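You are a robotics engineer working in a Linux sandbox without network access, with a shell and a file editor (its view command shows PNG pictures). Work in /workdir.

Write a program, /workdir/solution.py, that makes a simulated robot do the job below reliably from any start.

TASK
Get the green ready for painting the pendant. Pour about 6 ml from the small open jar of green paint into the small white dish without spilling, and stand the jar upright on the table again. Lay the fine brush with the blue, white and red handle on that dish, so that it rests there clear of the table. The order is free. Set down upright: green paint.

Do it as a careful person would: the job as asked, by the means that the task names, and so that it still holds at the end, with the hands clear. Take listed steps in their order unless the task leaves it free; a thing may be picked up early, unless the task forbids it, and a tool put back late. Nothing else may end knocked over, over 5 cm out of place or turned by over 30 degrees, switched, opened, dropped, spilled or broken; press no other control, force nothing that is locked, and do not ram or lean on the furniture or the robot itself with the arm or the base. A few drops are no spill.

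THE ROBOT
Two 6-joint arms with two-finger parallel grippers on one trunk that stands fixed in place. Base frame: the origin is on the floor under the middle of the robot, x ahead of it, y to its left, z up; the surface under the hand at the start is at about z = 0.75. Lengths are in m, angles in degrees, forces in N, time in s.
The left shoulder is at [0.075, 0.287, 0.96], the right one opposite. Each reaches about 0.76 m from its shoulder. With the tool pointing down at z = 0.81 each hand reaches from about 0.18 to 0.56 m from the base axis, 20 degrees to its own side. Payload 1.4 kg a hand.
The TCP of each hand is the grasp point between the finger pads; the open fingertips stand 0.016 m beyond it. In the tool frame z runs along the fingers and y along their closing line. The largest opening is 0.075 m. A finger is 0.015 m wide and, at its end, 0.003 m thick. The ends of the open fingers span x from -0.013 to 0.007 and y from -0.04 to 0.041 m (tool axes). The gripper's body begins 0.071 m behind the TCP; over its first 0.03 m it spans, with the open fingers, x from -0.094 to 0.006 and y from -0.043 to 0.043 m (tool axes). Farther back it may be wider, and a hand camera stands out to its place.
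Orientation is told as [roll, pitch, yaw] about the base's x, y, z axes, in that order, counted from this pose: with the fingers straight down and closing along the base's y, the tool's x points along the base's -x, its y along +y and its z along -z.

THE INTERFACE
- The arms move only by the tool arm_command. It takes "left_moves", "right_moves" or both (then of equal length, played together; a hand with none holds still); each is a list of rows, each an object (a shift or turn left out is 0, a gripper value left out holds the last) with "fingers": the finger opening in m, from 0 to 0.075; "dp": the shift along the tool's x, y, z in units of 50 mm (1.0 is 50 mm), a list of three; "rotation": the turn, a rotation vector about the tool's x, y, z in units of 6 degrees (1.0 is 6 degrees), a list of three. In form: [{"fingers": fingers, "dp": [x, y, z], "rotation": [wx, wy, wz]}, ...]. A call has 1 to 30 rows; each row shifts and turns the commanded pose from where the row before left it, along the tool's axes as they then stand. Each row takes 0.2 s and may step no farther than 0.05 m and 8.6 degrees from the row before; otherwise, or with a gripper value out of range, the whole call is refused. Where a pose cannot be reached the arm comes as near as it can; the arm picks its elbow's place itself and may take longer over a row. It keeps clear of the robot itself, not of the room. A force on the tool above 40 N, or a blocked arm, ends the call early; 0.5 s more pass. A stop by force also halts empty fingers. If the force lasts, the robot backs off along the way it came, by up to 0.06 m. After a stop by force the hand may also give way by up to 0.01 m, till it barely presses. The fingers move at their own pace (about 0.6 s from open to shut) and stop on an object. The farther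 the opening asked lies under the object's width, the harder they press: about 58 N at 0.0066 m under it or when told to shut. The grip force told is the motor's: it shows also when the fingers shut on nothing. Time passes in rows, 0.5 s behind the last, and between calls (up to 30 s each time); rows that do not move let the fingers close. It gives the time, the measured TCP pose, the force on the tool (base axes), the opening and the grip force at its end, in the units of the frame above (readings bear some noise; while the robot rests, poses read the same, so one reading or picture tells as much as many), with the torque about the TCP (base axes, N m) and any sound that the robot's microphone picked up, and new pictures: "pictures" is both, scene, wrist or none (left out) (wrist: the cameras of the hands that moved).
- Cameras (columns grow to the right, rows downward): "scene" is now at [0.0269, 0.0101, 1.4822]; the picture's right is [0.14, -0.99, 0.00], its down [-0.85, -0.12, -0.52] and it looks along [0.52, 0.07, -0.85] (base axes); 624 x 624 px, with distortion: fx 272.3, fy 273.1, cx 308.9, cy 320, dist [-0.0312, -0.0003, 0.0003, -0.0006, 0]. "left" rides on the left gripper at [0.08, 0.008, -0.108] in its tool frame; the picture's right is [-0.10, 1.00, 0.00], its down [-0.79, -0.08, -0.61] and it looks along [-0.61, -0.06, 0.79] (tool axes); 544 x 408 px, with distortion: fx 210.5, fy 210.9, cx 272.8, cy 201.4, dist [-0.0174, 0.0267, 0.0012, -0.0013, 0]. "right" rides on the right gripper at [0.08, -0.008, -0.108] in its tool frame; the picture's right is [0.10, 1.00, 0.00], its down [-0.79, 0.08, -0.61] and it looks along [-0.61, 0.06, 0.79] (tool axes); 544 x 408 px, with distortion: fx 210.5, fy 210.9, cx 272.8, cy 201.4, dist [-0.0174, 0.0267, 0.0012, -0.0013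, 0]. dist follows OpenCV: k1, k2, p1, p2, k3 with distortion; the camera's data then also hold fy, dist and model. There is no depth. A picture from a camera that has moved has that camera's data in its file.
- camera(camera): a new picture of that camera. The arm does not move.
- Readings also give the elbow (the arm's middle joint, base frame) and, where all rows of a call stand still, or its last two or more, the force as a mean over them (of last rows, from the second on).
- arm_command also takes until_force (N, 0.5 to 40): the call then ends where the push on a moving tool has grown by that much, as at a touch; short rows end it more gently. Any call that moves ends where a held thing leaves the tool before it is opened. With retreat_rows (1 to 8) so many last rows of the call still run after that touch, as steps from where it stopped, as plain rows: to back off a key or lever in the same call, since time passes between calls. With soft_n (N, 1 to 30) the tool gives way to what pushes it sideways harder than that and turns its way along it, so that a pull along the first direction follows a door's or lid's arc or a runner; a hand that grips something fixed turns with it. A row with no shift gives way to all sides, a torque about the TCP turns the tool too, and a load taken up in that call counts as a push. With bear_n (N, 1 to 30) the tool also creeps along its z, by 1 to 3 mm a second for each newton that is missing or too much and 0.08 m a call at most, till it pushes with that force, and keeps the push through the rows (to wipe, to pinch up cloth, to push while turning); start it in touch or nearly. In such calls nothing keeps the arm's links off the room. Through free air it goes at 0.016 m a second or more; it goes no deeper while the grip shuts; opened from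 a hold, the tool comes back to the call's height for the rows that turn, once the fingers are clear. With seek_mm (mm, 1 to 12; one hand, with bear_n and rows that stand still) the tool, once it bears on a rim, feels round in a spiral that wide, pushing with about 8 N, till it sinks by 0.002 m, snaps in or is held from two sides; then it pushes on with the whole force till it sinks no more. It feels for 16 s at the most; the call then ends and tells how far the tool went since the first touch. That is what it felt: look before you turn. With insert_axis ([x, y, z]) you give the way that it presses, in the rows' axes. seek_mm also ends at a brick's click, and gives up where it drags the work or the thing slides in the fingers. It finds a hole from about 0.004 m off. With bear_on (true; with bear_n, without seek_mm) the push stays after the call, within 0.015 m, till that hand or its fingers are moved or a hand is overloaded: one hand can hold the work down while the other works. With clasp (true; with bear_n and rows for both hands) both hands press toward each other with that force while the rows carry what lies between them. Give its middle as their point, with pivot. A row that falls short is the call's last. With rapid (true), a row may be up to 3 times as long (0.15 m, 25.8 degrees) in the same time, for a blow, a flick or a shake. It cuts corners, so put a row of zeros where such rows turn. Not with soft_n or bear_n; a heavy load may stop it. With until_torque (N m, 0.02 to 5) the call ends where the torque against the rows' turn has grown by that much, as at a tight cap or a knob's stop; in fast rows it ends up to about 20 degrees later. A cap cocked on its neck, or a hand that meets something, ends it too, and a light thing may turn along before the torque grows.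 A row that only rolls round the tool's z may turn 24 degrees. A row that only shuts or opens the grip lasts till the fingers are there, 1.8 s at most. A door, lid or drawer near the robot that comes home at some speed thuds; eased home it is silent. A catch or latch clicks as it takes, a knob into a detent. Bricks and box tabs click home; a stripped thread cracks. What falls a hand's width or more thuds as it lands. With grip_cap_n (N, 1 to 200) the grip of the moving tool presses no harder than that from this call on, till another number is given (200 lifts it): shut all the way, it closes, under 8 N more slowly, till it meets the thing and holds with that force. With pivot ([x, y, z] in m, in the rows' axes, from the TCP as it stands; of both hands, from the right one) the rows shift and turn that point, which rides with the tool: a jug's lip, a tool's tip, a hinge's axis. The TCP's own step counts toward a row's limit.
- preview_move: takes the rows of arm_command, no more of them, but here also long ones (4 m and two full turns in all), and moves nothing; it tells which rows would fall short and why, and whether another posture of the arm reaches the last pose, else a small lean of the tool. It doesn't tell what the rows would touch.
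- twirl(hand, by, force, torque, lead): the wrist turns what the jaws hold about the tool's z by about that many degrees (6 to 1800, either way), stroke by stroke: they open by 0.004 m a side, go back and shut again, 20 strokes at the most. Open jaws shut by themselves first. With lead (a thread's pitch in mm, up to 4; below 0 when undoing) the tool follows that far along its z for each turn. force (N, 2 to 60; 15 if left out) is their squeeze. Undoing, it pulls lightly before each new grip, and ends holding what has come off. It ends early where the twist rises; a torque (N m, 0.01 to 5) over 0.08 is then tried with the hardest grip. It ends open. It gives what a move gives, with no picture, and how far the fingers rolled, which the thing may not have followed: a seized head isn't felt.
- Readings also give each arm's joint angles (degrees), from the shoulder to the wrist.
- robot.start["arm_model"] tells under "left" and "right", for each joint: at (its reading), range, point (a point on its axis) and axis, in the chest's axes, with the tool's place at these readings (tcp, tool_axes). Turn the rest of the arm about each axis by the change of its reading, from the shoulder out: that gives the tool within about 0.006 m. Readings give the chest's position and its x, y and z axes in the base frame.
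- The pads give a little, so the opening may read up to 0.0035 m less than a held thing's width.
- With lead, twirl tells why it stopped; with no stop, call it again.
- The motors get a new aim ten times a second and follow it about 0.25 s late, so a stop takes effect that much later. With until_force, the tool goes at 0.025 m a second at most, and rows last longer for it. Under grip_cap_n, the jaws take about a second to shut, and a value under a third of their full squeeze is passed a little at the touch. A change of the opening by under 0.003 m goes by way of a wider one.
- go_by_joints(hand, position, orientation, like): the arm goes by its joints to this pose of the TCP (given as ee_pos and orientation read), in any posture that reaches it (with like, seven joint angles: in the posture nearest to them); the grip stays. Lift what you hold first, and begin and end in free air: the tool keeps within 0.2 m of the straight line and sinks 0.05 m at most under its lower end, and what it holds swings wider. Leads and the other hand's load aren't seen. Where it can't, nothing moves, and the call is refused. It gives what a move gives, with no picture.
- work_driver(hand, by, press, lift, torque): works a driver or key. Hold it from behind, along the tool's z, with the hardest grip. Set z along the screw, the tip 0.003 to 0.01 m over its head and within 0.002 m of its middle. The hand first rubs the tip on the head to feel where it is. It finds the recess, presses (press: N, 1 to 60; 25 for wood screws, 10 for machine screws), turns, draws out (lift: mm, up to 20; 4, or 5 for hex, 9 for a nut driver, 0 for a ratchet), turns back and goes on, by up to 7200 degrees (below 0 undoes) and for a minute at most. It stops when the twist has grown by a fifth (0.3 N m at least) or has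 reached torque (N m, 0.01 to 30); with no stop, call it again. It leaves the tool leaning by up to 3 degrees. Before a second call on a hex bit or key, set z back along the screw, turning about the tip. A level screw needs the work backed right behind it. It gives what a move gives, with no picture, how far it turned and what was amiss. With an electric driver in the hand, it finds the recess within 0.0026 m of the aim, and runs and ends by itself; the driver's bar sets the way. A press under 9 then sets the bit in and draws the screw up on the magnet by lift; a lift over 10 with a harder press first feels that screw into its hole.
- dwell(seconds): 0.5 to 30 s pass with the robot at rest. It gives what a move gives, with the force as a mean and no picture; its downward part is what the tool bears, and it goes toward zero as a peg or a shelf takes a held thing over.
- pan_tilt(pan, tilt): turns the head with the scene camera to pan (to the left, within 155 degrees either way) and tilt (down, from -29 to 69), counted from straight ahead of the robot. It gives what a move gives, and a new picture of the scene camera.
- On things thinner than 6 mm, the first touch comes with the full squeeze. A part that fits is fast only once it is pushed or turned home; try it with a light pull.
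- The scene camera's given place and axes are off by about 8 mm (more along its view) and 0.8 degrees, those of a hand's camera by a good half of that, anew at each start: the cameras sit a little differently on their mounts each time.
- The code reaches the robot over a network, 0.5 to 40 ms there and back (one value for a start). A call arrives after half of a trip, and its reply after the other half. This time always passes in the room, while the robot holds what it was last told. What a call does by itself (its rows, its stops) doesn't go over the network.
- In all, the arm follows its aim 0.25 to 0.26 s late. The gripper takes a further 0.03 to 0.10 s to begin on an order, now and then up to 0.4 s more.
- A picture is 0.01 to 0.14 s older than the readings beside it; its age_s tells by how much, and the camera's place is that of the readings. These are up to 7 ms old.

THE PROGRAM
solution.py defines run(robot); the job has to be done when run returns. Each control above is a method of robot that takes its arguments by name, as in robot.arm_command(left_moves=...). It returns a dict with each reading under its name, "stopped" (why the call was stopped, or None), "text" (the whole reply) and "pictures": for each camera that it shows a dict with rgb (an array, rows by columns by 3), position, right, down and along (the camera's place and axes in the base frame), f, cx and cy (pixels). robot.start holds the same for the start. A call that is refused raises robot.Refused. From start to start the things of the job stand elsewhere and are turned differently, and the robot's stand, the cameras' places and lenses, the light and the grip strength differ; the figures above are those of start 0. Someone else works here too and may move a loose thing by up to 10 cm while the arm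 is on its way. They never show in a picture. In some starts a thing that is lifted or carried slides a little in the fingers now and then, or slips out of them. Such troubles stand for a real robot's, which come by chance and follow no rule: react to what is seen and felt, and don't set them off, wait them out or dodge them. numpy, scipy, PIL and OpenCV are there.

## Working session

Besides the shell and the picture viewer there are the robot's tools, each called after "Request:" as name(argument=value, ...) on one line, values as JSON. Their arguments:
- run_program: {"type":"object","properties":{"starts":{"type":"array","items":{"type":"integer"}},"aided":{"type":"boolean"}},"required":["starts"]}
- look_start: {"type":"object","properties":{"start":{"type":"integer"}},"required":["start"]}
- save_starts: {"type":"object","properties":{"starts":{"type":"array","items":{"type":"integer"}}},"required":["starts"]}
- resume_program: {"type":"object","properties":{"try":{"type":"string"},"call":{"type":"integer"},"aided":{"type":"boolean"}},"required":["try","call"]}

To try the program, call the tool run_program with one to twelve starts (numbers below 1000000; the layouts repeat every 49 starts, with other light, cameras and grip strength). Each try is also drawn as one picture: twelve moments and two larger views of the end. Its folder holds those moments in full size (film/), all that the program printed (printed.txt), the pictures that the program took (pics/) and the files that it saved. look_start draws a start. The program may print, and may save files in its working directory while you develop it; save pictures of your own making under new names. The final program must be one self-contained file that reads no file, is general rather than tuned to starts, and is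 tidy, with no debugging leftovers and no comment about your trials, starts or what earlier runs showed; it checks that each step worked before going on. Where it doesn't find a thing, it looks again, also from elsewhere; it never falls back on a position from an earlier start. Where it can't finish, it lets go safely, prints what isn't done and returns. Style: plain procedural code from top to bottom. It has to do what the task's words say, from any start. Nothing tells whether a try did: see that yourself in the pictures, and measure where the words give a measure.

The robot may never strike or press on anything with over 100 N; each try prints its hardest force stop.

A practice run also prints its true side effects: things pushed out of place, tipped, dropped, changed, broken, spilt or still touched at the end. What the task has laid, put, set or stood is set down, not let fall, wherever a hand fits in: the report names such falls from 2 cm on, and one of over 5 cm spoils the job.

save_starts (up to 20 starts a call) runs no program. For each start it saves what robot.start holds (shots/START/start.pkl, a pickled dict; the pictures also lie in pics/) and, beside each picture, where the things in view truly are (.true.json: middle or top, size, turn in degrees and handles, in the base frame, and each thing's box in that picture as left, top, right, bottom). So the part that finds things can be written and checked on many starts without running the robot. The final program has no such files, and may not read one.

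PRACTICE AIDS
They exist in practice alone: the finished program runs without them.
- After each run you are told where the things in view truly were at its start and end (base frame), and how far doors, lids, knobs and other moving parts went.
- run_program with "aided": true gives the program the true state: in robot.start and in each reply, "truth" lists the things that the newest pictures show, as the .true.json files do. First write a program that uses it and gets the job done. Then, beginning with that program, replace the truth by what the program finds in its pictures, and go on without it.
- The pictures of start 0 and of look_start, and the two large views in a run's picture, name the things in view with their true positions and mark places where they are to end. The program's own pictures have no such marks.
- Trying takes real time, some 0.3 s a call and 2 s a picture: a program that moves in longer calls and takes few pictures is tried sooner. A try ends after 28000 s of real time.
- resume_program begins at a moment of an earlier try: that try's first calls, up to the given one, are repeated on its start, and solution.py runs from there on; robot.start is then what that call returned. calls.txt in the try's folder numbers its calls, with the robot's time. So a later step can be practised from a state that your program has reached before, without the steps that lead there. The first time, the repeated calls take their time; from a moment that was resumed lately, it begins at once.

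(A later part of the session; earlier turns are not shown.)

View /workdir/pics/m.png

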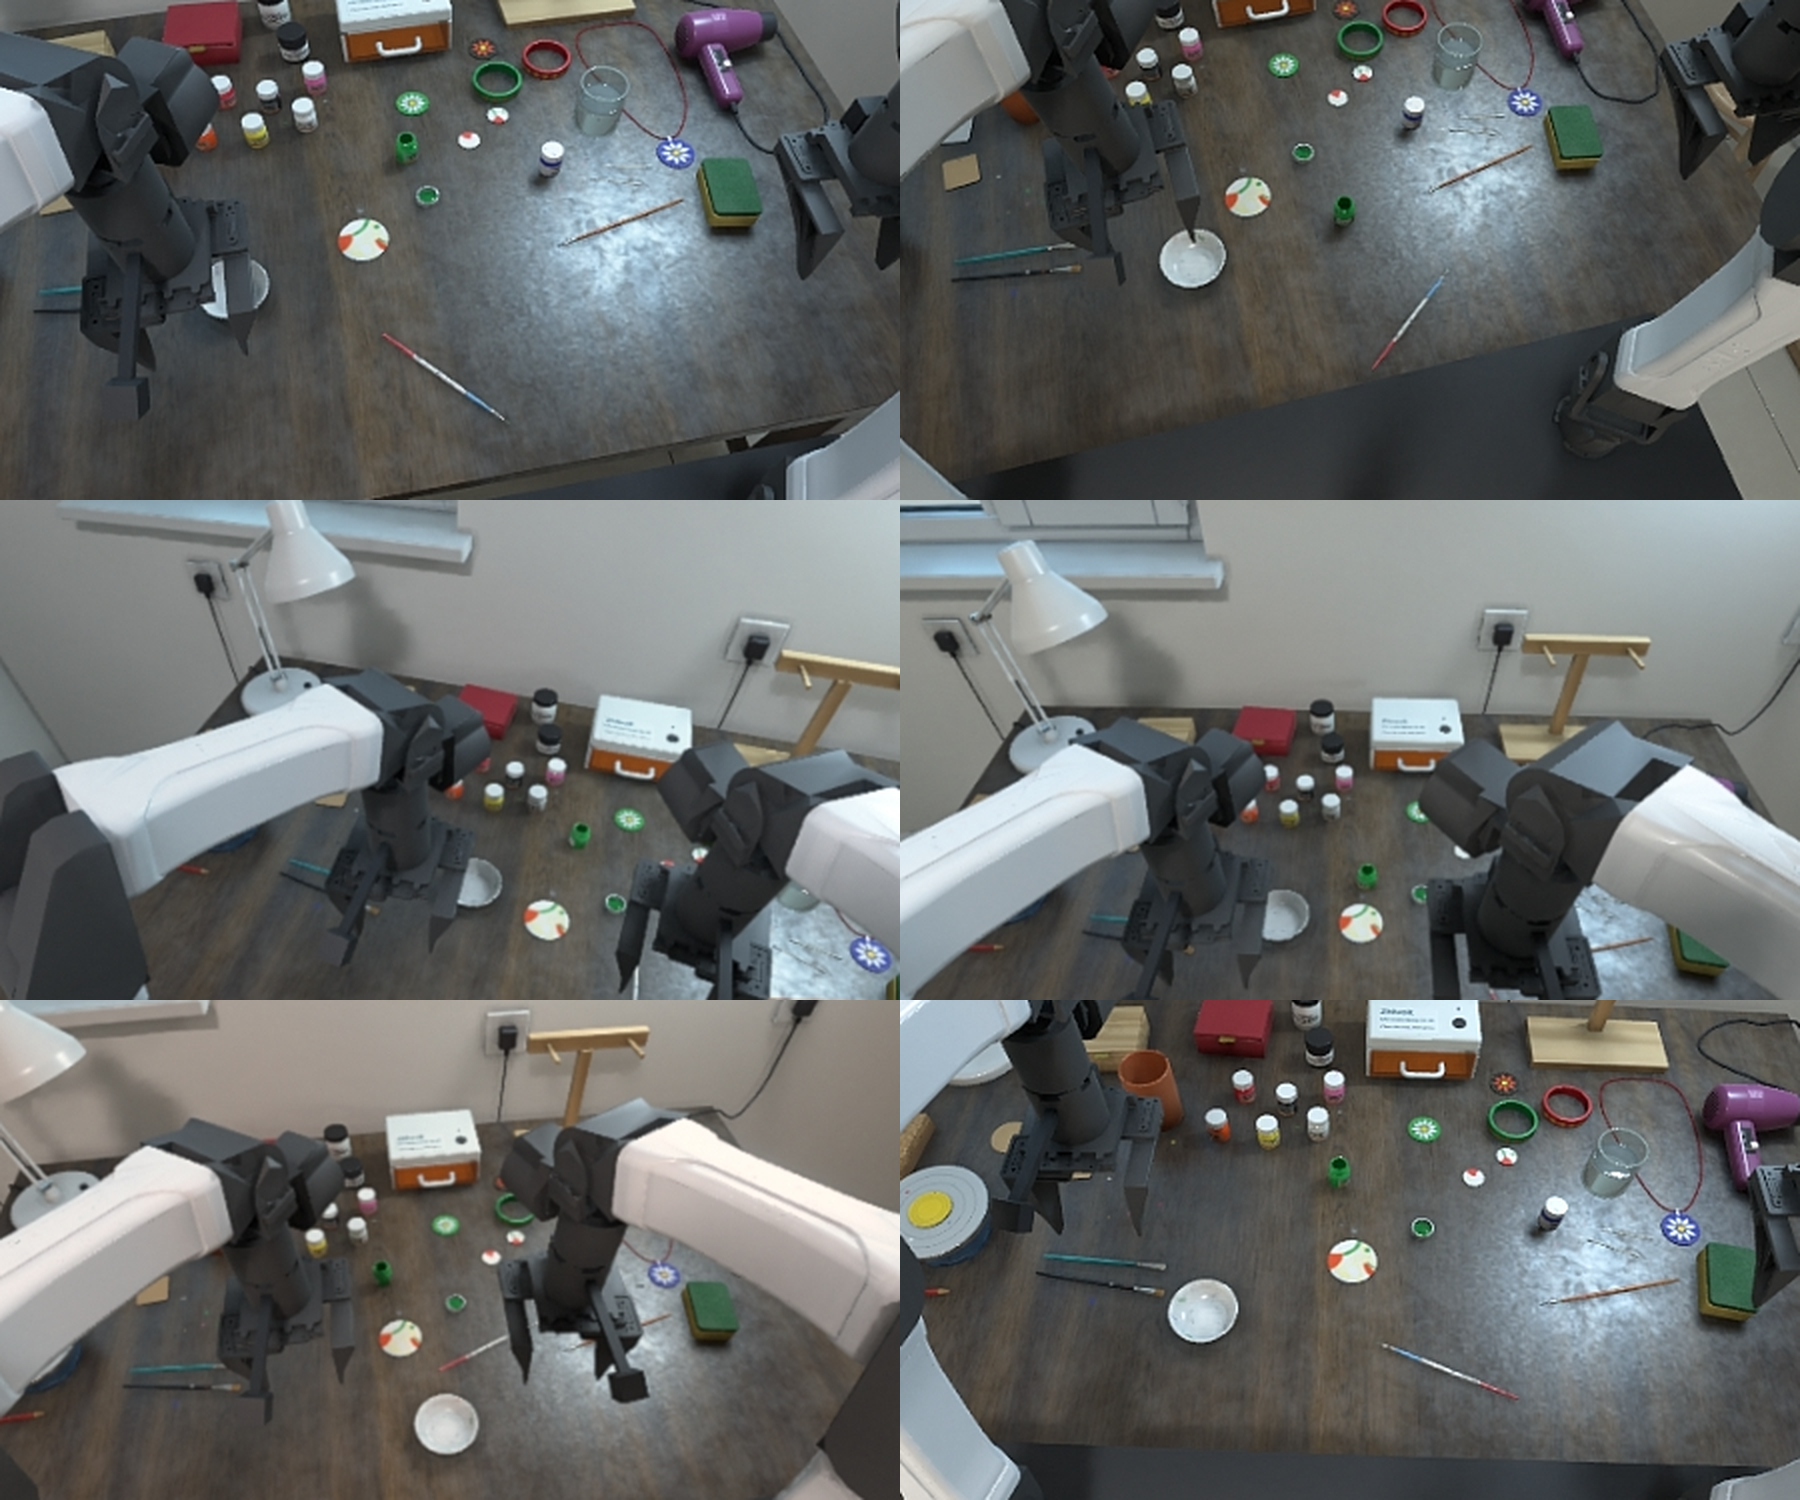

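```bash
cd /workdir; cat > kin.py <<'E'
import numpy as np
from scipy.spatial.transform import Rotation as Rot
DOWN=np.diag([-1.,1.,-1.])
def rotv(v): return Rot.from_rotvec(v).as_matrix()
def tool_R(yaw,tilt,roll=0):
    return Rot.from_euler('xyz',[roll,-tilt,yaw],degrees=True).as_matrix()@DOWN
def fk(m,q,chest=np.array([0,0,0.96])):
    R=np.eye(3);t=chest.copy();pts=[];axs=[]
    for i in range(7):
        a=np.array(m['axis'][i]);p=np.array(m['point'][i])
        pts.append(R@p+t);axs.append(R@a)
        Ri=rotv(a*np.radians(q[i]-m['at'][i]))
        t=t+R@(p-Ri@p);R=R@Ri
    return R@np.array(m['tcp'])+t,R@np.array(m['tool_axes']).T,np.array(pts),np.array(axs)
def ik(m,p,R,q0,n=60):
    q=np.array(q0,float);lo,hi=np.array(m['range']).T
    for _ in range(n):
        pp,RR,pts,axs=fk(m,q)
        e=np.r_[p-pp,0.2*Rot.from_matrix(R@RR.T).as_rotvec()]
        if np.linalg.norm(e)<1e-4:break
        J=np.vstack([np.cross(axs,pp-pts).T,0.2*axs.T])
        dq=np.degrees(J.T@np.linalg.solve(J@J.T+1e-4*np.eye(6),e))
        q=np.clip(q+dq*min(1,20/abs(dq).max()),lo,hi)
    return q,np.linalg.norm(e)
E
cat > t1.py <<'E'
from kin import *
import pickle
np.set_printoptions(precision=4,suppress=True,linewidth=150)
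for s in [0,1,2,8]:
  d=pickle.load(open(f'shots/{s}/start.pkl','rb'))
  for h in ['left','right']:
    m=d['arm_model'][h]
    p,R,pts,axs=fk(m,[0,90,0,2,0,90,0])
    print(s,h,p,R[:,2], pts[[1,3,4,5,6]].ravel())
  for c,P in d['pictures'].items(): print(c,P['f'],P['fy'],P['cx'],P['cy'],P['dist'],P['rgb'].shape)
m=d['arm_model']['left']
for tilt in [0,20,30,35,40,45,50,55,60]:
    ok=[r for r in np.arange(0.1,0.8,0.005) if ik(m,np.array([0.06+r,0.3,0.772]),tool_R(0,tilt),[0,40,0,90,40,90,0])[1]<5e-4]
    print(tilt,min(ok),max(ok))
for tilt in [-10,-20,-30,-40,-50,-60]:
  for yaw in [0,45,70,90]:
    ok=[r for r in np.arange(0.1,0.8,0.01) if ik(m,np.array([0.06+r,0.3,0.81]),tool_R(yaw,tilt),[0,40,0,90,40,90,0])[1]<5e-4]
    print(tilt,yaw,(min(ok),max(ok)) if ok else None)
E
python3 t1.py
```

```text
0 left [0.8296 0.2999 0.9591] [ 0.9994  0.     -0.0349] [0.08   0.2999 0.96   0.344  0.2999 0.96   0.591  0.3    1.0115 0.6664 0.2999 1.0483 0.7002 0.3    1.0076]
0 right [ 0.8296 -0.2999  0.9592] [ 0.9994  0.0001 -0.0348] [ 0.08   -0.3     0.96    0.344  -0.2999  0.96    0.5909 -0.2999  1.0115  0.6663 -0.3     1.0484  0.7002 -0.2999  1.0077]
scene 272.3 273.1 308.9 320.0 [-0.0312 -0.0003  0.0003 -0.0006  0.    ] (624, 624, 3)
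right 210.5 210.9 272.8 201.4 [-0.0174  0.0267  0.0012 -0.0013  0.    ] (408, 544, 3)
left 210.5 210.9 272.8 201.4 [-0.0174  0.0267  0.0012 -0.0013  0.    ] (408, 544, 3)
1 left [0.8295 0.3    0.959 ] [ 0.9994 -0.     -0.0349] [0.08   0.3    0.96   0.344  0.3    0.9599 0.5909 0.3    1.0113 0.6662 0.3    1.0483 0.7001 0.3    1.0075]
1 right [ 0.8296 -0.3     0.9592] [ 0.9994 -0.     -0.0347] [ 0.08   -0.2999  0.96    0.344  -0.2999  0.9601  0.591  -0.2999  1.0115  0.6663 -0.2999  1.0484  0.7002 -0.2999  1.0077]
scene 336.8 337.8 308.9 320.0 [-0.0312 -0.0003  0.0003 -0.0006  0.    ] (624, 624, 3)
right 210.5 210.9 272.8 201.4 [-0.0174  0.0267  0.0012 -0.0013  0.    ] (408, 544, 3)
left 210.5 210.9 272.8 201.4 [-0.0174  0.0267  0.0012 -0.0013  0.    ] (408, 544, 3)
2 left [0.8296 0.3    0.9589] [ 0.9994  0.0001 -0.035 ] [0.08   0.2999 0.96   0.344  0.3    0.9599 0.5909 0.3    1.0113 0.6663 0.3    1.0482 0.7002 0.3    1.0075]
2 right [ 0.8295 -0.2999  0.959 ] [ 0.9994  0.0001 -0.0348] [ 0.0799 -0.3     0.96    0.3439 -0.3     0.96    0.5909 -0.3     1.0114  0.6662 -0.3     1.0482  0.7    -0.2999  1.0076]
scene 286.8 287.6 308.9 320.0 [-0.0312 -0.0003  0.0003 -0.0006  0.    ] (624, 624, 3)
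right 210.5 210.9 272.8 201.4 [-0.0174  0.0267  0.0012 -0.0013  0.    ] (408, 544, 3)
left 210.5 210.9 272.8 201.4 [-0.0174  0.0267  0.0012 -0.0013  0.    ] (408, 544, 3)
8 left [0.8296 0.3001 0.9591] [ 0.9994 -0.0001 -0.0349] [0.08   0.3    0.96   0.344  0.3    0.96   0.5909 0.3    1.0115 0.6662 0.3    1.0484 0.7001 0.3    1.0078]
8 right [ 0.8295 -0.3     0.9592] [ 0.9993 -0.0001 -0.035 ] [ 0.08   -0.3     0.96    0.344  -0.3     0.9601  0.5909 -0.3     1.0115  0.6662 -0.3     1.0484  0.7002 -0.3     1.0077]
scene 286.5 287.3 308.9 320.0 [-0.0312 -0.0003  0.0003 -0.0006  0.    ] (624, 624, 3)
right 210.5 210.9 272.8 201.4 [-0.0174  0.0267  0.0012 -0.0013  0.    ] (408, 544, 3)
left 210.5 210.9 272.8 201.4 [-0.0174  0.0267  0.0012 -0.0013  0.    ] (408, 544, 3)
0 0.1 0.4900000000000003
20 0.13000000000000003 0.5750000000000004
30 0.18000000000000008 0.6150000000000004
35 0.2000000000000001 0.6350000000000005
40 0.22500000000000012 0.6550000000000005
45 0.24500000000000013 0.6750000000000005
50 0.2650000000000001 0.6900000000000005
55 0.28000000000000014 0.7050000000000005
60 0.30000000000000016 0.7200000000000005
-10 0 (np.float64(0.1), np.float64(0.43999999999999984))
-10 45 (np.float64(0.1), np.float64(0.45999999999999985))
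-10 70 (np.float64(0.1), np.float64(0.48999999999999977))
-10 90 (np.float64(0.1), np.float64(0.5199999999999998))
-20 0 (np.float64(0.1), np.float64(0.3899999999999999))
-20 45 (np.float64(0.1), np.float64(0.4199999999999998))
-20 70 (np.float64(0.1), np.float64(0.46999999999999986))
-20 90 (np.float64(0.1), np.float64(0.5099999999999998))
-30 0 (np.float64(0.1), np.float64(0.32999999999999985))
-30 45 (np.float64(0.1), np.float64(0.3799999999999999))
-30 70 (np.float64(0.1), np.float64(0.43999999999999984))
-30 90 (np.float64(0.1), np.float64(0.5099999999999998))
-40 0 (np.float64(0.1), np.float64(0.2799999999999999))
-40 45 (np.float64(0.1), np.float64(0.32999999999999985))
-40 70 (np.float64(0.1), np.float64(0.4099999999999998))
-40 90 (np.float64(0.1), np.float64(0.48999999999999977))
-50 0 (np.float64(0.1), np.float64(0.22999999999999995))
-50 45 (np.float64(0.1), np.float64(0.2799999999999999))
-50 70 (np.float64(0.1), np.float64(0.3699999999999999))
-50 90 (np.float64(0.1), np.float64(0.46999999999999986))
-60 0 (np.float64(0.1), np.float64(0.18999999999999995))
-60 45 (np.float64(0.1), np.float64(0.22999999999999995))
-60 70 (np.float64(0.1), np.float64(0.3199999999999999))
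-60 90 (np.float64(0.1), np.float64(0.44999999999999984))
```

```bash
cd /workdir; cat > lib0.py <<'E'
import pickle,sys
np.set_printoptions(precision=4,suppress=True,linewidth=170)
S={'cmd':{},'n':0}
def pose(r,h):
    return np.array(r[h+'_ee_pos']),Rot.from_euler('xyz',r[h+'_orientation'],degrees=True).as_matrix()@DOWN
def eul(R): return Rot.from_matrix(R@DOWN).as_euler('xyz',degrees=True)
def keep(r,name):
    pickle.dump(r,open('r%02d_%s.pkl'%(S['n'],name),'wb'));S['n']+=1
def init(robot):
    for h in ['left','right']: S['cmd'][h]=pose(robot.start,h)
def move(robot,h,p,R,fingers=None,step=0.03,turn=6,pictures='none',still=0,**kw):
    p0,R0=S['cmd'][h];p=np.array(p,float)
    w=Rot.from_matrix(R0.T@R).as_rotvec()
    n=max(1,int(np.ceil(max(np.linalg.norm(p-p0)/step,np.degrees(np.linalg.norm(w))/turn))))
    rows=[]
    for i in range(n):
        Ri=R0@rotv(w*i/n)
        row={'dp':list(Ri.T@(p-p0)/n/0.05),'rotation':list(np.degrees(w)/n/6)}
        if fingers is not None: row['fingers']=fingers
        rows.append(row)
    rows+=[{'dp':[0,0,0]}]*still
    for i in range(0,len(rows),30):
        r=robot.arm_command(**{h+'_moves':rows[i:i+30]},pictures=pictures if i+30>=len(rows) else 'none',**kw)
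    S['cmd'][h]=(p,R)
    pm,Rm=pose(r,h)
    print('t=%.1f'%r['clock'],h,'cmd',p,eul(R).round(1),'err',((pm-p)*1000).round(1),np.degrees(Rot.from_matrix(Rm@R.T).as_rotvec()).round(1),'F',r[h+'_ft_force'],'w',r[h+'_width'],r[h+'_grasp_force'],'q',r[h+'_joint angles'],r['stopped'])
    return r
def thing(r,n):
    T=r.get('truth')
    if isinstance(T,dict): T=T.get('things',sum([v if isinstance(v,list) else v.get('things',[]) for v in T.values() if isinstance(v,(list,dict))],[]))
    for t in T or []:
        if t['name']==n:return t
E
cat kin.py lib0.py > solution.py; cat >> solution.py <<'E'
def run(robot):
    init(robot)
    print([a for a in dir(robot) if not a.startswith('_')])
    print(str(robot.start['truth'])[:1500])
    J=np.array([0.443,-0.08,0.768]);D=np.array([0.375,0.074,0.763])
    r=move(robot,'right',J+[-0.05,-0.03,0.15],tool_R(30,30),pictures='both');keep(r,'a')
    print(r['text'])
    r=move(robot,'right',J+[-0.05,-0.03,0.15],tool_R(30,30))
    r=move(robot,'right',J+[-0.05,-0.03,0.15],tool_R(30,30))
    r=move(robot,'right',J+[-0.05,-0.03,0.15],tool_R(30,30))
    r=move(robot,'right',J+[-0.04,-0.023,0.04],tool_R(30,30),pictures='both');keep(r,'b')
    r=move(robot,'left',D+[0,0,0.15],tool_R(-70,0))
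    r=move(robot,'right',J+[-0.05,-0.13,0.15],tool_R(30,30))
    r=move(robot,'left',D+[0,0.0,0.05],tool_R(-70,0),pictures='both');keep(r,'c')
    r=move(robot,'left',D+[0,0.1,0.15],tool_R(-70,0))
    r=move(robot,'right',J+[0,0,0.15],tool_R(30,0))
    r=move(robot,'right',J+[0,0,0.05],tool_R(30,0),pictures='both');keep(r,'d')
    r=move(robot,'right',J+[0,0,0.05],tool_R(30,-15),pictures='both');keep(r,'e')
    r=move(robot,'right',J+[0,0,0.15],tool_R(0,30))
    r=move(robot,'left',[0.40,0.15,0.92],tool_R(-90,50),pictures='both');keep(r,'f')
E
```

```text
(no output)
```

Request:
run_program(starts=[11], aided=true)

```text
start 11: the program ran to its end; ended at 22 s after 14 calls; force stops 0; side effects: none; picture: runs/004_start11/film.png
truly, at the start (base frame, m): green paint jar middle [0.443, -0.08, 0.768], turned -114.0 degrees; mixing dish middle [0.375, 0.074, 0.763], turned 171.0 degrees; work table top [0.715, 0.0, 0.75], turned -90.0 degrees; fine paint brush middle [0.351, -0.169, 0.753], turned -66.0 degrees; half-painted pendant middle [0.5, -0.001, 0.751], turned -90.0 degrees; flat paint brush middle [0.455, 0.335, 0.754], turned -98.0 degrees; resin brush middle [0.488, 0.335, 0.753], turned -94.0 degrees; green paint jar lid middle [0.552, -0.097, 0.755], turned -90.0 degrees; wooden liner brush middle [0.465, -0.345, 0.753], turned 103.0 degrees; blue paint jar lid middle [0.575, -0.275, 0.785], turned -80.0 degrees; blue paint jar middle [0.575, -0.275, 0.768], turned -80.0 degrees
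truly, at the end (base frame, m): green paint jar middle [0.443, -0.08, 0.768], turned -114.0 degrees; mixing dish middle [0.375, 0.074, 0.763], turned 171.0 degrees; work table top [0.715, 0.0, 0.75], turned -90.0 degrees; fine paint brush middle [0.351, -0.169, 0.753], turned -66.0 degrees; half-painted pendant middle [0.5, -0.001, 0.751], turned -90.0 degrees; green paint jar lid middle [0.552, -0.097, 0.755], turned -90.0 degrees; flat paint brush middle [0.455, 0.335, 0.754], turned -98.0 degrees; resin brush middle [0.488, 0.335, 0.753], turned -94.0 degrees; blue paint jar lid middle [0.575, -0.275, 0.785], turned -80.0 degrees; blue paint jar middle [0.575, -0.275, 0.768], turned -80.0 degrees; red and white earring middle [0.647, -0.174, 0.751], turned 122.0 degrees; wooden liner brush middle [0.465, -0.345, 0.753], turned 103.0 degrees; red and green earring middle [0.688, -0.226, 0.751], turned -70.0 degrees; cotton bud middle [0.535, -0.36, 0.752], turned 70.0 degrees; yellow paint jar lid middle [0.705, 0.128, 0.785], turned -68.0 degrees; daisy pendant middle [0.735, -0.105, 0.751], turned -115.0 degrees
111.5, 29.7, 90.1, -0.3]
right_elbow: [0.1102, -0.2722, 1.2201]
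right joints allow a turn about the tool's z of: [120.0, -120.0]
chest position: [0.0, -0.0001, 0.9601]
chest axes: [[1.0, 0.0, 0.0], [0.0, 1.0, 0.0], [0.0, 0.0, 1.0]]
head pan, tilt: [2.1, 52.9]
t=2.9 right cmd [ 0.393 -0.11   0.918] [  0. -30.  30.] err [1.3 0.  4.5] [ 0.  -0.6 -0.2] F [-0.4, 0.7, 1.4] w 0.075 0.1 q [29.7, 8.2, 0.0, 111.5, 29.7, 90.2, -0.3] None
t=3.7 right cmd [ 0.393 -0.11   0.918] [  0. -30.  30.] err [1.3 0.  4.4] [ 0.  -0.6 -0.2] F [-1.2, 1.2, 1.3] w 0.075 0.1 q [29.7, 8.2, 0.0, 111.5, 29.7, 90.2, -0.3] None
t=4.4 right cmd [ 0.393 -0.11   0.918] [  0. -30.  30.] err [1.3 0.  4.4] [ 0.  -0.6 -0.2] F [-0.2, 0.1, 1.1] w 0.075 0.1 q [29.7, 8.2, 0.0, 111.5, 29.7, 90.2, -0.3] None
t=5.8 right cmd [ 0.403 -0.103  0.808] [  0. -30.  30.] err [0.8 0.3 4.3] [ 0.1 -0.6 -0.1] F [-0.3, -0.1, 2.6] w 0.075 0.1 q [30.0, 22.2, 0.0, 121.9, 5.3, 90.3, -0.1] None
t=8.8 left cmd [0.375 0.074 0.913] [  0.   0. -70.] err [-1.5  1.5  2. ] [0.2 0.2 0.3] F [-5.4, 3.6, -1.7] w 0.0748 0.1 q [39.0, 35.2, 0.0, 73.2, 71.8, 90.0, -30.8] None
t=10.5 right cmd [ 0.393 -0.21   0.918] [  0. -30.  30.] err [-2.3 -1.  -7.1] [-0.4  0.5 -0.2] F [-2.3, 1.4, -3.7] w 0.075 0.0 q [13.0, 1.5, 0.0, 121.1, 29.1, 81.9, -14.8] None
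t=11.9 left cmd [0.375 0.074 0.813] [  0.   0. -70.] err [ 2.1 -2.2  3.5] [-0.5 -0.6  0.1] F [-0.3, 0.0, 2.3] w 0.0748 0.0 q [39.0, 41.1, 0.0, 86.3, 51.8, 90.0, -30.8] None
t=13.4 left cmd [0.375 0.174 0.913] [  0.   0. -70.] err [-0.8 -2.  -3.9] [ 0.3  0.2 -0.1] F [1.0, -1.5, -1.2] w 0.0748 0.0 q [27.3, 23.5, 0.0, 92.4, 64.5, 90.2, -42.8] None
t=15.0 right cmd [ 0.443 -0.08   0.918] [ 0.  0. 30.] err [-0.6 -2.1  4.2] [ 0.3 -0.4  0.3] F [-8.6, -5.9, -2.4] w 0.075 0.1 q [29.7, 54.5, 0.0, 38.0, 87.1, 89.9, -0.6] None
t=16.3 right cmd [ 0.443 -0.08   0.818] [ 0.  0. 30.] err [1.4 0.8 8.3] [ 0.6 -0.9  0.3] F [2.4, 2.4, 2.2] w 0.075 0.1 q [29.9, 54.5, 0.0, 59.8, 64.7, 89.9, -0.4] None
t=17.5 right cmd [ 0.443 -0.08   0.818] [-0. 15. 30.] err [-0.6 -1.1  4.9] [ 3.  -5.   0.2] F [-6.1, -3.4, 0.6] w 0.075 0.0 q [29.8, 71.4, 0.0, 30.3, 87.4, 89.9, -0.4] None
t=19.9 right cmd [ 0.443 -0.08   0.918] [  0. -30.   0.] err [-8.2 -4.4 -3.5] [ 2.3 -3.8  0.2] F [4.6, 3.6, 1.0] w 0.075 0.0 q [33.2, 17.9, 0.0, 102.0, 29.7, 106.0, 29.2] None
t=22.2 left cmd [0.4  0.15 0.92] [ -0. -50. -90.] err [-0.1 -1.2  3.5] [ 0.2 -0.6  0.2] F [0.3, -0.2, 1.3] w 0.0748 0.2 q [8.8, 15.0, 0.0, 106.8, 47.2, 41.1, -76.3] None
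```

```bash
cd /workdir; ls -R runs/004_start11 | head -70; head -c 4000 runs/004_start11/printed.txt; cat runs/004_start11/calls.txt | cut -c1-200 | head -5
```

```text
runs/004_start11:
calls.txt
film
film.png
pics
printed.txt
r00_a.pkl
r01_b.pkl
r02_c.pkl
r03_d.pkl
r04_e.pkl
r05_f.pkl
solution.py

runs/004_start11/film:
00_0s.png
01_2s.png
02_2s.png
03_6s.png
04_12s.png
05_12s.png
06_16s.png
07_16s.png
08_18s.png
09_22s.png
10_22s.png
11_22s.png

runs/004_start11/pics:
000_left.json
000_left.png
000_right.json
000_right.png
000_scene.json
000_scene.png
001_right.json
001_right.png
001_scene.json
001_scene.png
005_right.json
005_right.png
005_scene.json
005_scene.png
008_left.json
008_left.png
008_scene.json
008_scene.png
011_right.json
011_right.png
011_scene.json
011_scene.png
012_right.json
012_right.png
012_scene.json
012_scene.png
014_left.json
014_left.png
014_scene.json
014_scene.png
['Refused', 'start']
[{'name': 'green paint jar', 'centre': [0.443, -0.08, 0.768], 'size': [0.031, 0.031, 0.037], 'yaw': -114.0, 'tilt': 0, 'foot_top_z': [0.75, 0.787]}, {'name': 'mixing dish', 'centre': [0.375, 0.074, 0.763], 'size': [0.088, 0.086, 0.026], 'yaw': 171.0, 'tilt': 0, 'foot_top_z': [0.75, 0.776]}, {'name': 'work table', 'top': [0.715, 0.0, 0.75], 'size': [1.44, 0.59], 'yaw': -90.0}, {'name': 'fine paint brush', 'centre': [0.351, -0.169, 0.753], 'size': [0.19, 0.005, 0.005], 'yaw': -66.0, 'tilt': 0, 'foot_top_z': [0.75, 0.755]}, {'name': 'half-painted pendant', 'centre': [0.5, -0.001, 0.751], 'size': [0.066, 0.066, 0.003], 'yaw': -90.0, 'tilt': 0, 'foot_top_z': [0.75, 0.753]}, {'name': 'flat paint brush', 'centre': [0.455, 0.335, 0.754], 'size': [0.18, 0.009, 0.007], 'yaw': -98.0, 'tilt': 0, 'foot_top_z': [0.75, 0.757]}, {'name': 'resin brush', 'centre': [0.488, 0.335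, 0.753], 'size': [0.17, 0.008, 0.007], 'yaw': -94.0, 'tilt': 0, 'foot_top_z': [0.75, 0.757]}, {'name': 'green paint jar lid', 'centre': [0.552, -0.097, 0.755], 'size': [0.03, 0.03, 0.01], 'yaw': -90.0, 'tilt': 180, 'foot_top_z': [0.75, 0.76]}, {'name': 'wooden liner brush', 'centre': [0.465, -0.345, 0.753], 'size': [0.2, 0.006, 0.006], 'yaw': 103.0, 'tilt': 0, 'foot_top_z': [0.75, 0.756]}, {'name': 'blue paint jar lid', 'centre': [0.575, -0.275, 0.785], 'size': [0.03, 0.03, 0.01], 'yaw': -80.0, 'tilt': 0, 'foot_top_z': [0.78, 0.79]}, {'name': 'blue paint jar', 'centre': [0.575, -0.275, 0.768], 'size': [0.031, 0.031, 0.0
t=2.2 right cmd [ 0.393 -0.11   0.918] [  0. -30.  30.] err [1.4 0.1 4.5] [ 0.  -0.6 -0.2] F [-3.9, -1.5, 0.6] w 0.075 0.0 q [29.7, 8.2, 0.0, 111.5, 29.7, 90.1, -0.3] None
clock: 2.2
left_ee_pos: [0.3035, 0.1407, 1.0156]
left_orientation: [0.1, -0.4, -0.1]
left_ft_force: [-0.5, -0.2, -0.6]
left_ft_torque: [-0.01, 0.01, -0.01]
left_width: 0.0748
left_grasp_force: 0.1
left_joint angles: [29.2, 12.8, 0.0, 82.1, 84.8, 90.3, 29.0]
left_elbow: [0.1274, 0.2617, 1.2186]
right_ee_pos: [0.3944, -0.1099, 0.9225]
right_orientation: [-0.3, -30.5, 30.0]
right_ft_force: [-3.9, -1.5, 0.6]
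right_ft_torque: [-0.04, 0.06, -0.1]
right_width: 0.075
right_grasp_force: 0.0
right_joint angles: [29.7, 8.2, 0.0, 111.5, 29.7, 90.1, -0.3]
right_elbow: [0.1102, -0.2722, 1.2201]
right joints allow a turn about the tool's z of: [120.0, -120.0]
chest position: [0.0, -0.0001, 0.9601]
chest axes: [[1.0, 0.0, 0.0], [0.0, 1.0, 0.0], [0.0, 0.0, 1.0]]
head pan, tilt: [2.1, 52.9]
t=2.9 right cmd [ 0.393 -0.11   0.918] [  0. -30.  30.] err [1.3 0.  4.5] [ 0.  -0.6 -0.2] F [-0.4, 0.7, 1.4] w 0.075 0.1 q [29.7, 8.2, 0.0, 111.5, 29.7, 90.2, -0.3] None
t=3.7 right cmd [ 0.393 -0.11   0.918] [  0. -30.  30.] err [1.3 0.  4.4] [ 0.  -0.6 -0.2] F [-1.2, 1.2, 1.3] w 0.075 0.1 q [29.7, 8.2, 0.0, 111.5, 29.7, 90.2, -0.3] None
t=4.4 right cmd [ 0.393 -0.11   0.918] [  0. -30.  30.] err [1.3 0.  4.4] [ 0.  -0.6 -0.2] F [-0.2, 0.1, 1.1] w 0.075 0.1 q [29.7, 8.2, 0.0, 111.5, 29.7, 90.2, -0.3] None
t=5.8 right cmd [ 0.403 -0.103  0.808] [  0. -30.  30.] err [0.8 0.3 4.3] [ 0.1 -0.6 -0.1] F [-0.3, -0.1, 2.6] w 0.075 0.1 q [30.0, 22.2, 0.0, 121.9, 5.3, 90.3, -0.1] None
t=8.8 left cmd [0.375 0.074 0.913] [  0.   0. -70.] err [-1.5  1.5  2. ] [0.2 0.2 0.3] F [-5.4, 3.6, -1.7] w 0.0748 0.1 q [39.0, 35.2, 0.0, 73.2, 71.8, 90.0, -30.8] None
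t=10.5 right cmd [ 0.393 -0.21   0.918] [  0. -30.  30.] err [-2.3 -1.  -7.1] [-0.4  0.5 -0.2] F [-2.3, 1.4, -3.7] w 0.075 0.0 q [13.0, 1.5, 0.0, 121.1, 29.1, 81.9, -14.8] None
t=11.9 left cmd [0.375 0.074 0.813] [  0.   0. -70.] err [ 2.1 -2.2  3.5] [-0.5 -0.6  0.1] F [-0.3, 0.0, 2.3] w 0.0748 0.0 q [39.0, 41.1, 0.0, 86.3, 51.8, 90.0, -30.8] None
t=13.4 left cmd [0.375 0.174 0.913] [  0.   0. -70.] err [-0.8 -2.  -3.9] [ 0.3  0.2 -0.1] F [1.0, -1.5, -1.2] w 0.0748 0.0 q [27.3, 23.5, 0.0, 92.4, 64.5, 90.2, -42.8] None
t=15.0 right cmd [ 0.443 -0.08   0.918] [ 0.  0. 30.] err [-0.6 -2.1  4.2] [ 0.3 -0.4  0.3] F [-8.6, -5.9, -2.4] w 0.075 0.1 q [29.7, 54.5, 0.01 2.2 s arm_command
2 2.9 s arm_command
3 3.7 s arm_command
4 4.4 s arm_command
5 5.8 s arm_command
```

View /workdir/runs/004_start11/film.png

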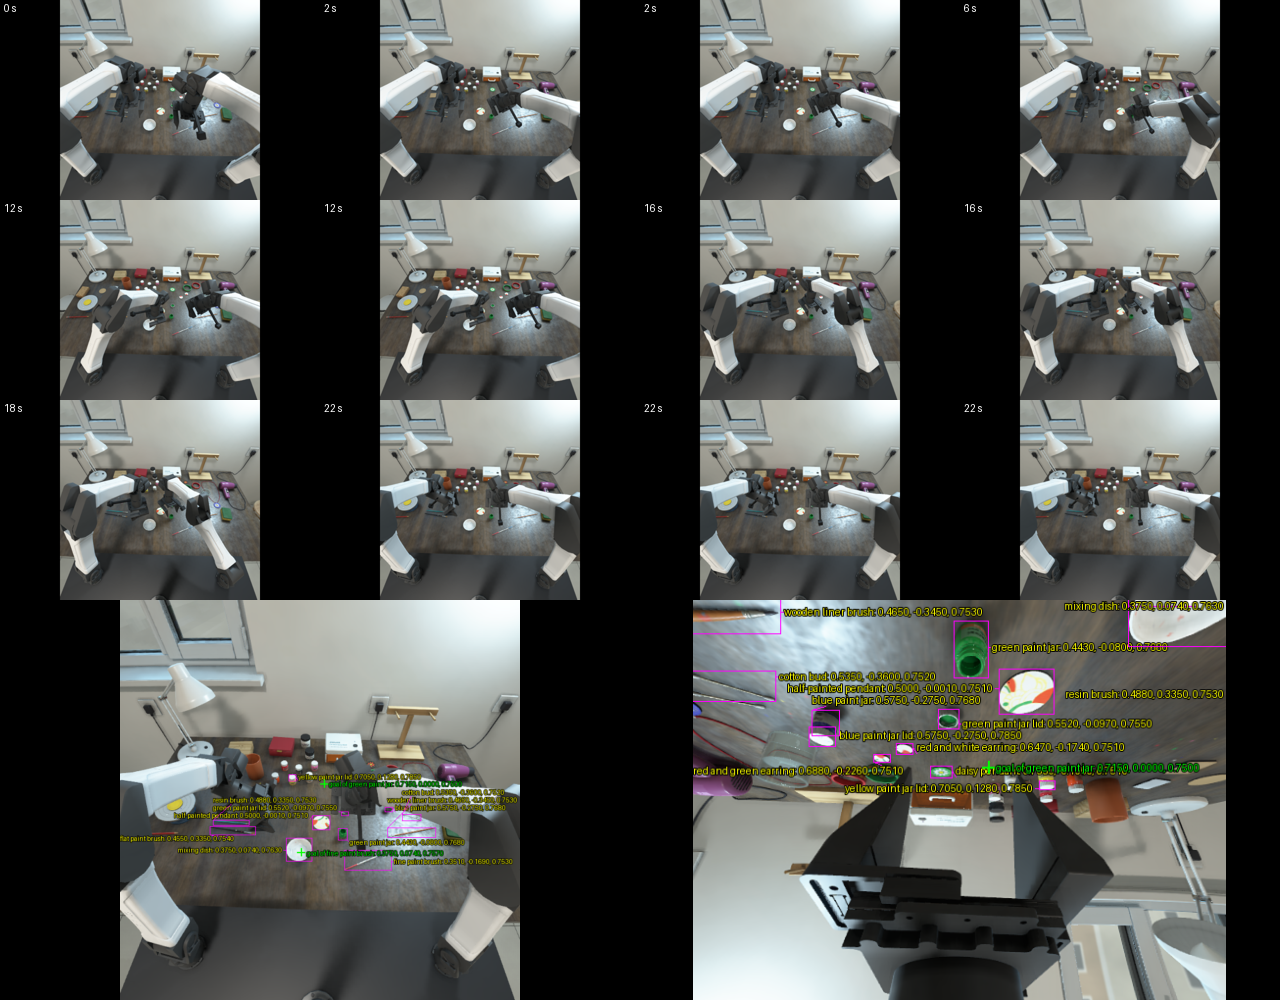

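```bash
cd /workdir; cat > mont.py <<'E'
import sys,glob
from PIL import Image,ImageDraw
# usage: mont.py cols scale crop(x0,y0,x1,y1|-) files
cols=int(sys.argv[1]);sc=float(sys.argv[2]);crop=sys.argv[3];fs=sys.argv[4:]
ims=[]
for f in fs:
    im=Image.open(f).convert('RGB')
    if crop!='-': im=im.crop(tuple(map(int,crop.split(','))))
    if 'left' in f or 'right' in f: im=im.rotate(180)
    im=im.resize((int(im.width*sc),int(im.height*sc)),Image.BICUBIC)
    ImageDraw.Draw(im).text((2,2),f[-28:],fill=(255,255,0));ims.append(im)
w=max(i.width for i in ims);h=max(i.height for i in ims)
W=Image.new('RGB',(w*cols,h*((len(ims)+cols-1)//cols)))
for i,im in enumerate(ims):W.paste(im,((i%cols)*w,(i//cols)*h))
W.save('/workdir/pics/m.png')
E
cd runs/004_start11/pics; python3 /workdir/mont.py 2 1.5 - 005_right.png 008_left.png 012_right.png 014_left.png
```

```text
(no output)
```

View /workdir/pics/m.png

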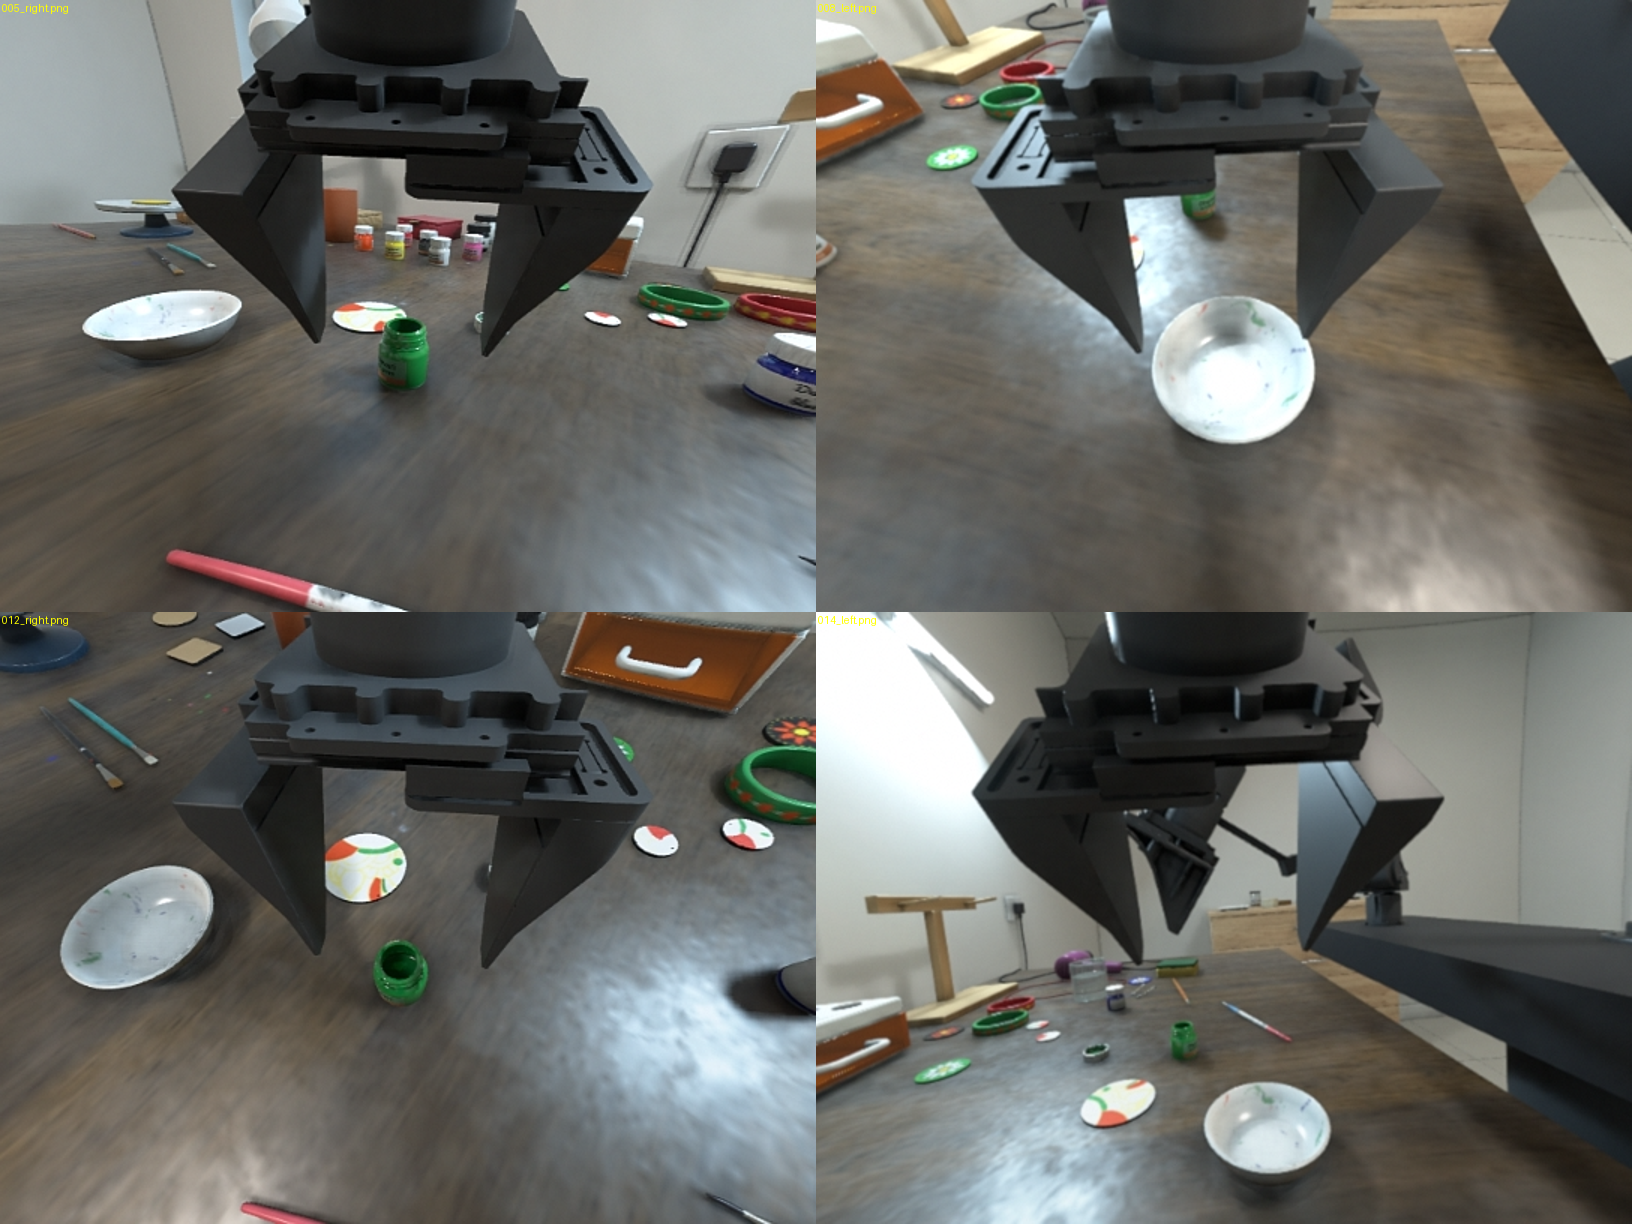

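```bash
cd /workdir; cat kin.py lib0.py > solution.py; cat >> solution.py <<'E'
def run(robot):
    init(robot)
    J=np.array([0.443,-0.08,0.766]);D=np.array([0.375,0.074,0.776])
    r=move(robot,'left',[0.38,0.19,0.87],tool_R(-80,20))
    yaw=40;R=tool_R(yaw,40)
    r=move(robot,'right',J-R[:,2]*0.12,R)
    r=move(robot,'right',J-R[:,2]*0.04,R,pictures='wrist');keep(r,'pre')
    r=move(robot,'right',J-[0,0,0.004],R,step=0.01,pictures='both');keep(r,'at')
    r=move(robot,'right',J-[0,0,0.004],R,fingers=0,still=5,grip_cap_n=30,pictures='wrist');keep(r,'grip')
    print(thing(r,'green paint jar'))
    r=move(robot,'right',J+[0,0,0.06],R,step=0.01,pictures='wrist');keep(r,'lift')
    print(thing(r,'green paint jar'))
    lip=R.T@(np.array([np.cos(np.radians(yaw))*0.012,np.sin(np.radians(yaw))*0.012,0.021]))
    yaw=120
    u=np.array([np.cos(np.radians(yaw)),np.sin(np.radians(yaw)),0])
    for a in [0,30,45,55,60,65,70,75,80,85,90]:
        R=tool_R(yaw,40-a)
        r=move(robot,'right',D-0.008*u+[0,0,0.05 if a<40 else 0.035]-R@lip,R,step=0.015,turn=4,still=10,pictures='both')
        r['pictures'].update(robot.camera(camera='left')['pictures'])
        keep(r,'t%d'%a)
        print(a,thing(r,'green paint jar'),thing(r,'mixing dish'))
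    R=tool_R(yaw,40)
    r=move(robot,'right',D-0.008*u+[0,0,0.05]-R@lip,R,step=0.015,turn=6)
    R=tool_R(40,40)
    r=move(robot,'right',J+[0,0,0.06],R,step=0.02)
    r=move(robot,'right',J-[0,0,0.004],R,step=0.01)
    r=move(robot,'right',J-[0,0,0.004],R,fingers=0.075,still=3)
    r=move(robot,'right',J-R[:,2]*0.12,R)
    r=move(robot,'left',D+[0,0.0,0.03],tool_R(-70,0),pictures='both');keep(r,'c')
E
```

```text
(no output)
```

Request:
run_program(starts=[11], aided=true)

```text
start 11: the program ran to its end; ended at 59 s after 34 calls; force stops 1, the hardest at 40 N; side effects: jar green tipped; spilled 4 ml or g; jar green was dropped, not set down; something was spilt; picture: runs/005_start11/film.png
truly, at the start (base frame, m): green paint jar middle [0.443, -0.08, 0.768], turned -114.0 degrees; mixing dish middle [0.375, 0.074, 0.763], turned 171.0 degrees; work table top [0.715, 0.0, 0.75], turned -90.0 degrees; fine paint brush middle [0.351, -0.169, 0.753], turned -66.0 degrees; half-painted pendant middle [0.5, -0.001, 0.751], turned -90.0 degrees; flat paint brush middle [0.455, 0.335, 0.754], turned -98.0 degrees; resin brush middle [0.488, 0.335, 0.753], turned -94.0 degrees; green paint jar lid middle [0.552, -0.097, 0.755], turned -90.0 degrees; wooden liner brush middle [0.465, -0.345, 0.753], turned 103.0 degrees; blue paint jar lid middle [0.575, -0.275, 0.785], turned -80.0 degrees; blue paint jar middle [0.575, -0.275, 0.768], turned -80.0 degrees
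truly, at the end (base frame, m): green paint jar middle [0.547, 0.076, 0.764], turned 149.0 degrees; mixing dish middle [0.375, 0.074, 0.763], turned 171.0 degrees; work table top [0.715, 0.0, 0.75], turned -90.0 degrees; fine paint brush middle [0.351, -0.169, 0.753], turned -66.0 degrees; half-painted pendant middle [0.509, 0.016, 0.751], turned -96.0 degrees; green paint jar lid middle [0.552, -0.097, 0.755], turned -90.0 degrees; flat paint brush middle [0.455, 0.335, 0.754], turned -98.0 degrees; resin brush middle [0.488, 0.335, 0.753], turned -94.0 degrees; white paint jar lid middle [0.722, 0.055, 0.785], turned -98.0 degrees; white paint jar middle [0.722, 0.055, 0.768], turned -98.0 degrees; orange paint jar lid middle [0.714, 0.203, 0.785], turned -124.0 degrees; daisy pendant middle [0.735, -0.105, 0.751], turned -115.0 degrees; black paint jar lid middle [0.768, 0.104, 0.785], turned -115.0 degrees; blue paint jar lid middle [0.575, -0.275, 0.785], turned -80.0 degrees; black paint jar middle [0.768, 0.104, 0.768], turned -115.0 degrees; blue paint jar middle [0.575, -0.275, 0.768], turned -80.0 degrees
, 77.8, -72.4] None
80 {'name': 'green paint jar', 'centre': [0.391, 0.049, 0.815], 'size': [0.031, 0.031, 0.037], 'yaw': -36.0, 'tilt': 27, 'foot_top_z': [0.79, 0.841]} {'name': 'mixing dish', 'centre': [0.375, 0.074, 0.763], 'size': [0.088, 0.086, 0.026], 'yaw': 171.0, 'tilt': 0, 'foot_top_z': [0.75, 0.776]}
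t=45.0 right cmd [0.39   0.048  0.8211] [  0.  45. 120.] err [-0.1  2.3 -5.3] [50.1 28.9  0.2] F [-3.1, -3.4, 0.2] w 0.0293 26.2 q [47.4, 53.4, 0.0, 63.2, 59.5, 77.8, -72.4] None
85 {'name': 'green paint jar', 'centre': [0.391, 0.049, 0.815], 'size': [0.031, 0.031, 0.037], 'yaw': -36.0, 'tilt': 27, 'foot_top_z': [0.79, 0.841]} {'name': 'mixing dish', 'centre': [0.375, 0.074, 0.763], 'size': [0.088, 0.086, 0.026], 'yaw': 171.0, 'tilt': 0, 'foot_top_z': [0.75, 0.776]}
t=48.0 right cmd [0.3895 0.0489 0.823 ] [  0.  50. 120.] err [ 0.4  1.4 -7.2] [54.4 31.4  0.2] F [-3.4, -3.4, -1.2] w 0.0293 26.6 q [47.4, 53.4, 0.0, 63.2, 59.5, 77.8, -72.4] None
90 {'name': 'green paint jar', 'centre': [0.391, 0.049, 0.815], 'size': [0.031, 0.031, 0.037], 'yaw': -36.0, 'tilt': 27, 'foot_top_z': [0.79, 0.841]} {'name': 'mixing dish', 'centre': [0.375, 0.074, 0.763], 'size': [0.088, 0.086, 0.026], 'yaw': 171.0, 'tilt': 0, 'foot_top_z': [0.75, 0.776]}
t=51.4 right cmd [0.385  0.0567 0.805 ] [  0. -40. 120.] err [ 6.  -2.6 35.4] [38.7 23.3 -1.6] F [-3.5, -3.3, 13.0] w 0.0293 26.2 q [27.4, 64.0, 0.0, 65.0, 69.2, 5.1, -106.9] None
t=52.2 right cmd [ 0.443 -0.08   0.826] [ -0. -40.  40.] err [-51.2 134.3  14.3] [48.2 -7.3 73.8] F [-2.7, -3.7, 12.4] w 0.0293 26.2 q [27.4, 64.1, 0.0, 64.8, 69.0, 5.1, -106.3] None
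t=54.1 right cmd [ 0.443 -0.08   0.762] [ -0. -40.  40.] err [-16.3 172.2  87. ] [ 48.5 -17.4  69.5] F [3.9, 2.2, 1.0] w 0.0293 26.2 q [29.3, 57.4, 0.0, 93.3, -45.5, 7.8, -20.1] stopped in row 7 (right hand): the force on the tool passed its limit at 40 N (the readings are from after the stop); the commanded pose is now the measured one
t=55.8 right cmd [ 0.443 -0.08   0.762] [ -0. -40.  40.] err [-16.8 169.8  86.4] [ 48.7 -16.6  69.4] F [-0.3, -0.1, 1.7] w 0.0747 0.0 q [29.1, 57.3, 0.0, 93.4, -44.7, 7.4, -20.2] None
t=57.3 right cmd [ 0.3839 -0.1296  0.8579] [ -0. -40.  40.] err [ 56.7 168.8  -6.2] [ 49.3 -15.5  69.1] F [-7.4, -2.2, 3.4] w 0.0747 0.1 q [22.8, 56.7, 0.0, 79.2, 25.4, 1.8, -74.5] None
t=58.8 left cmd [0.375 0.074 0.806] [  0.   0. -70.] err [ 3.7 11.2 13.7] [ 0.9 -0.7  0.8] F [-6.6, 8.8, 4.8] w 0.0748 0.1 q [37.9, 40.2, 0.0, 87.4, 52.4, 91.2, -31.3] None
```

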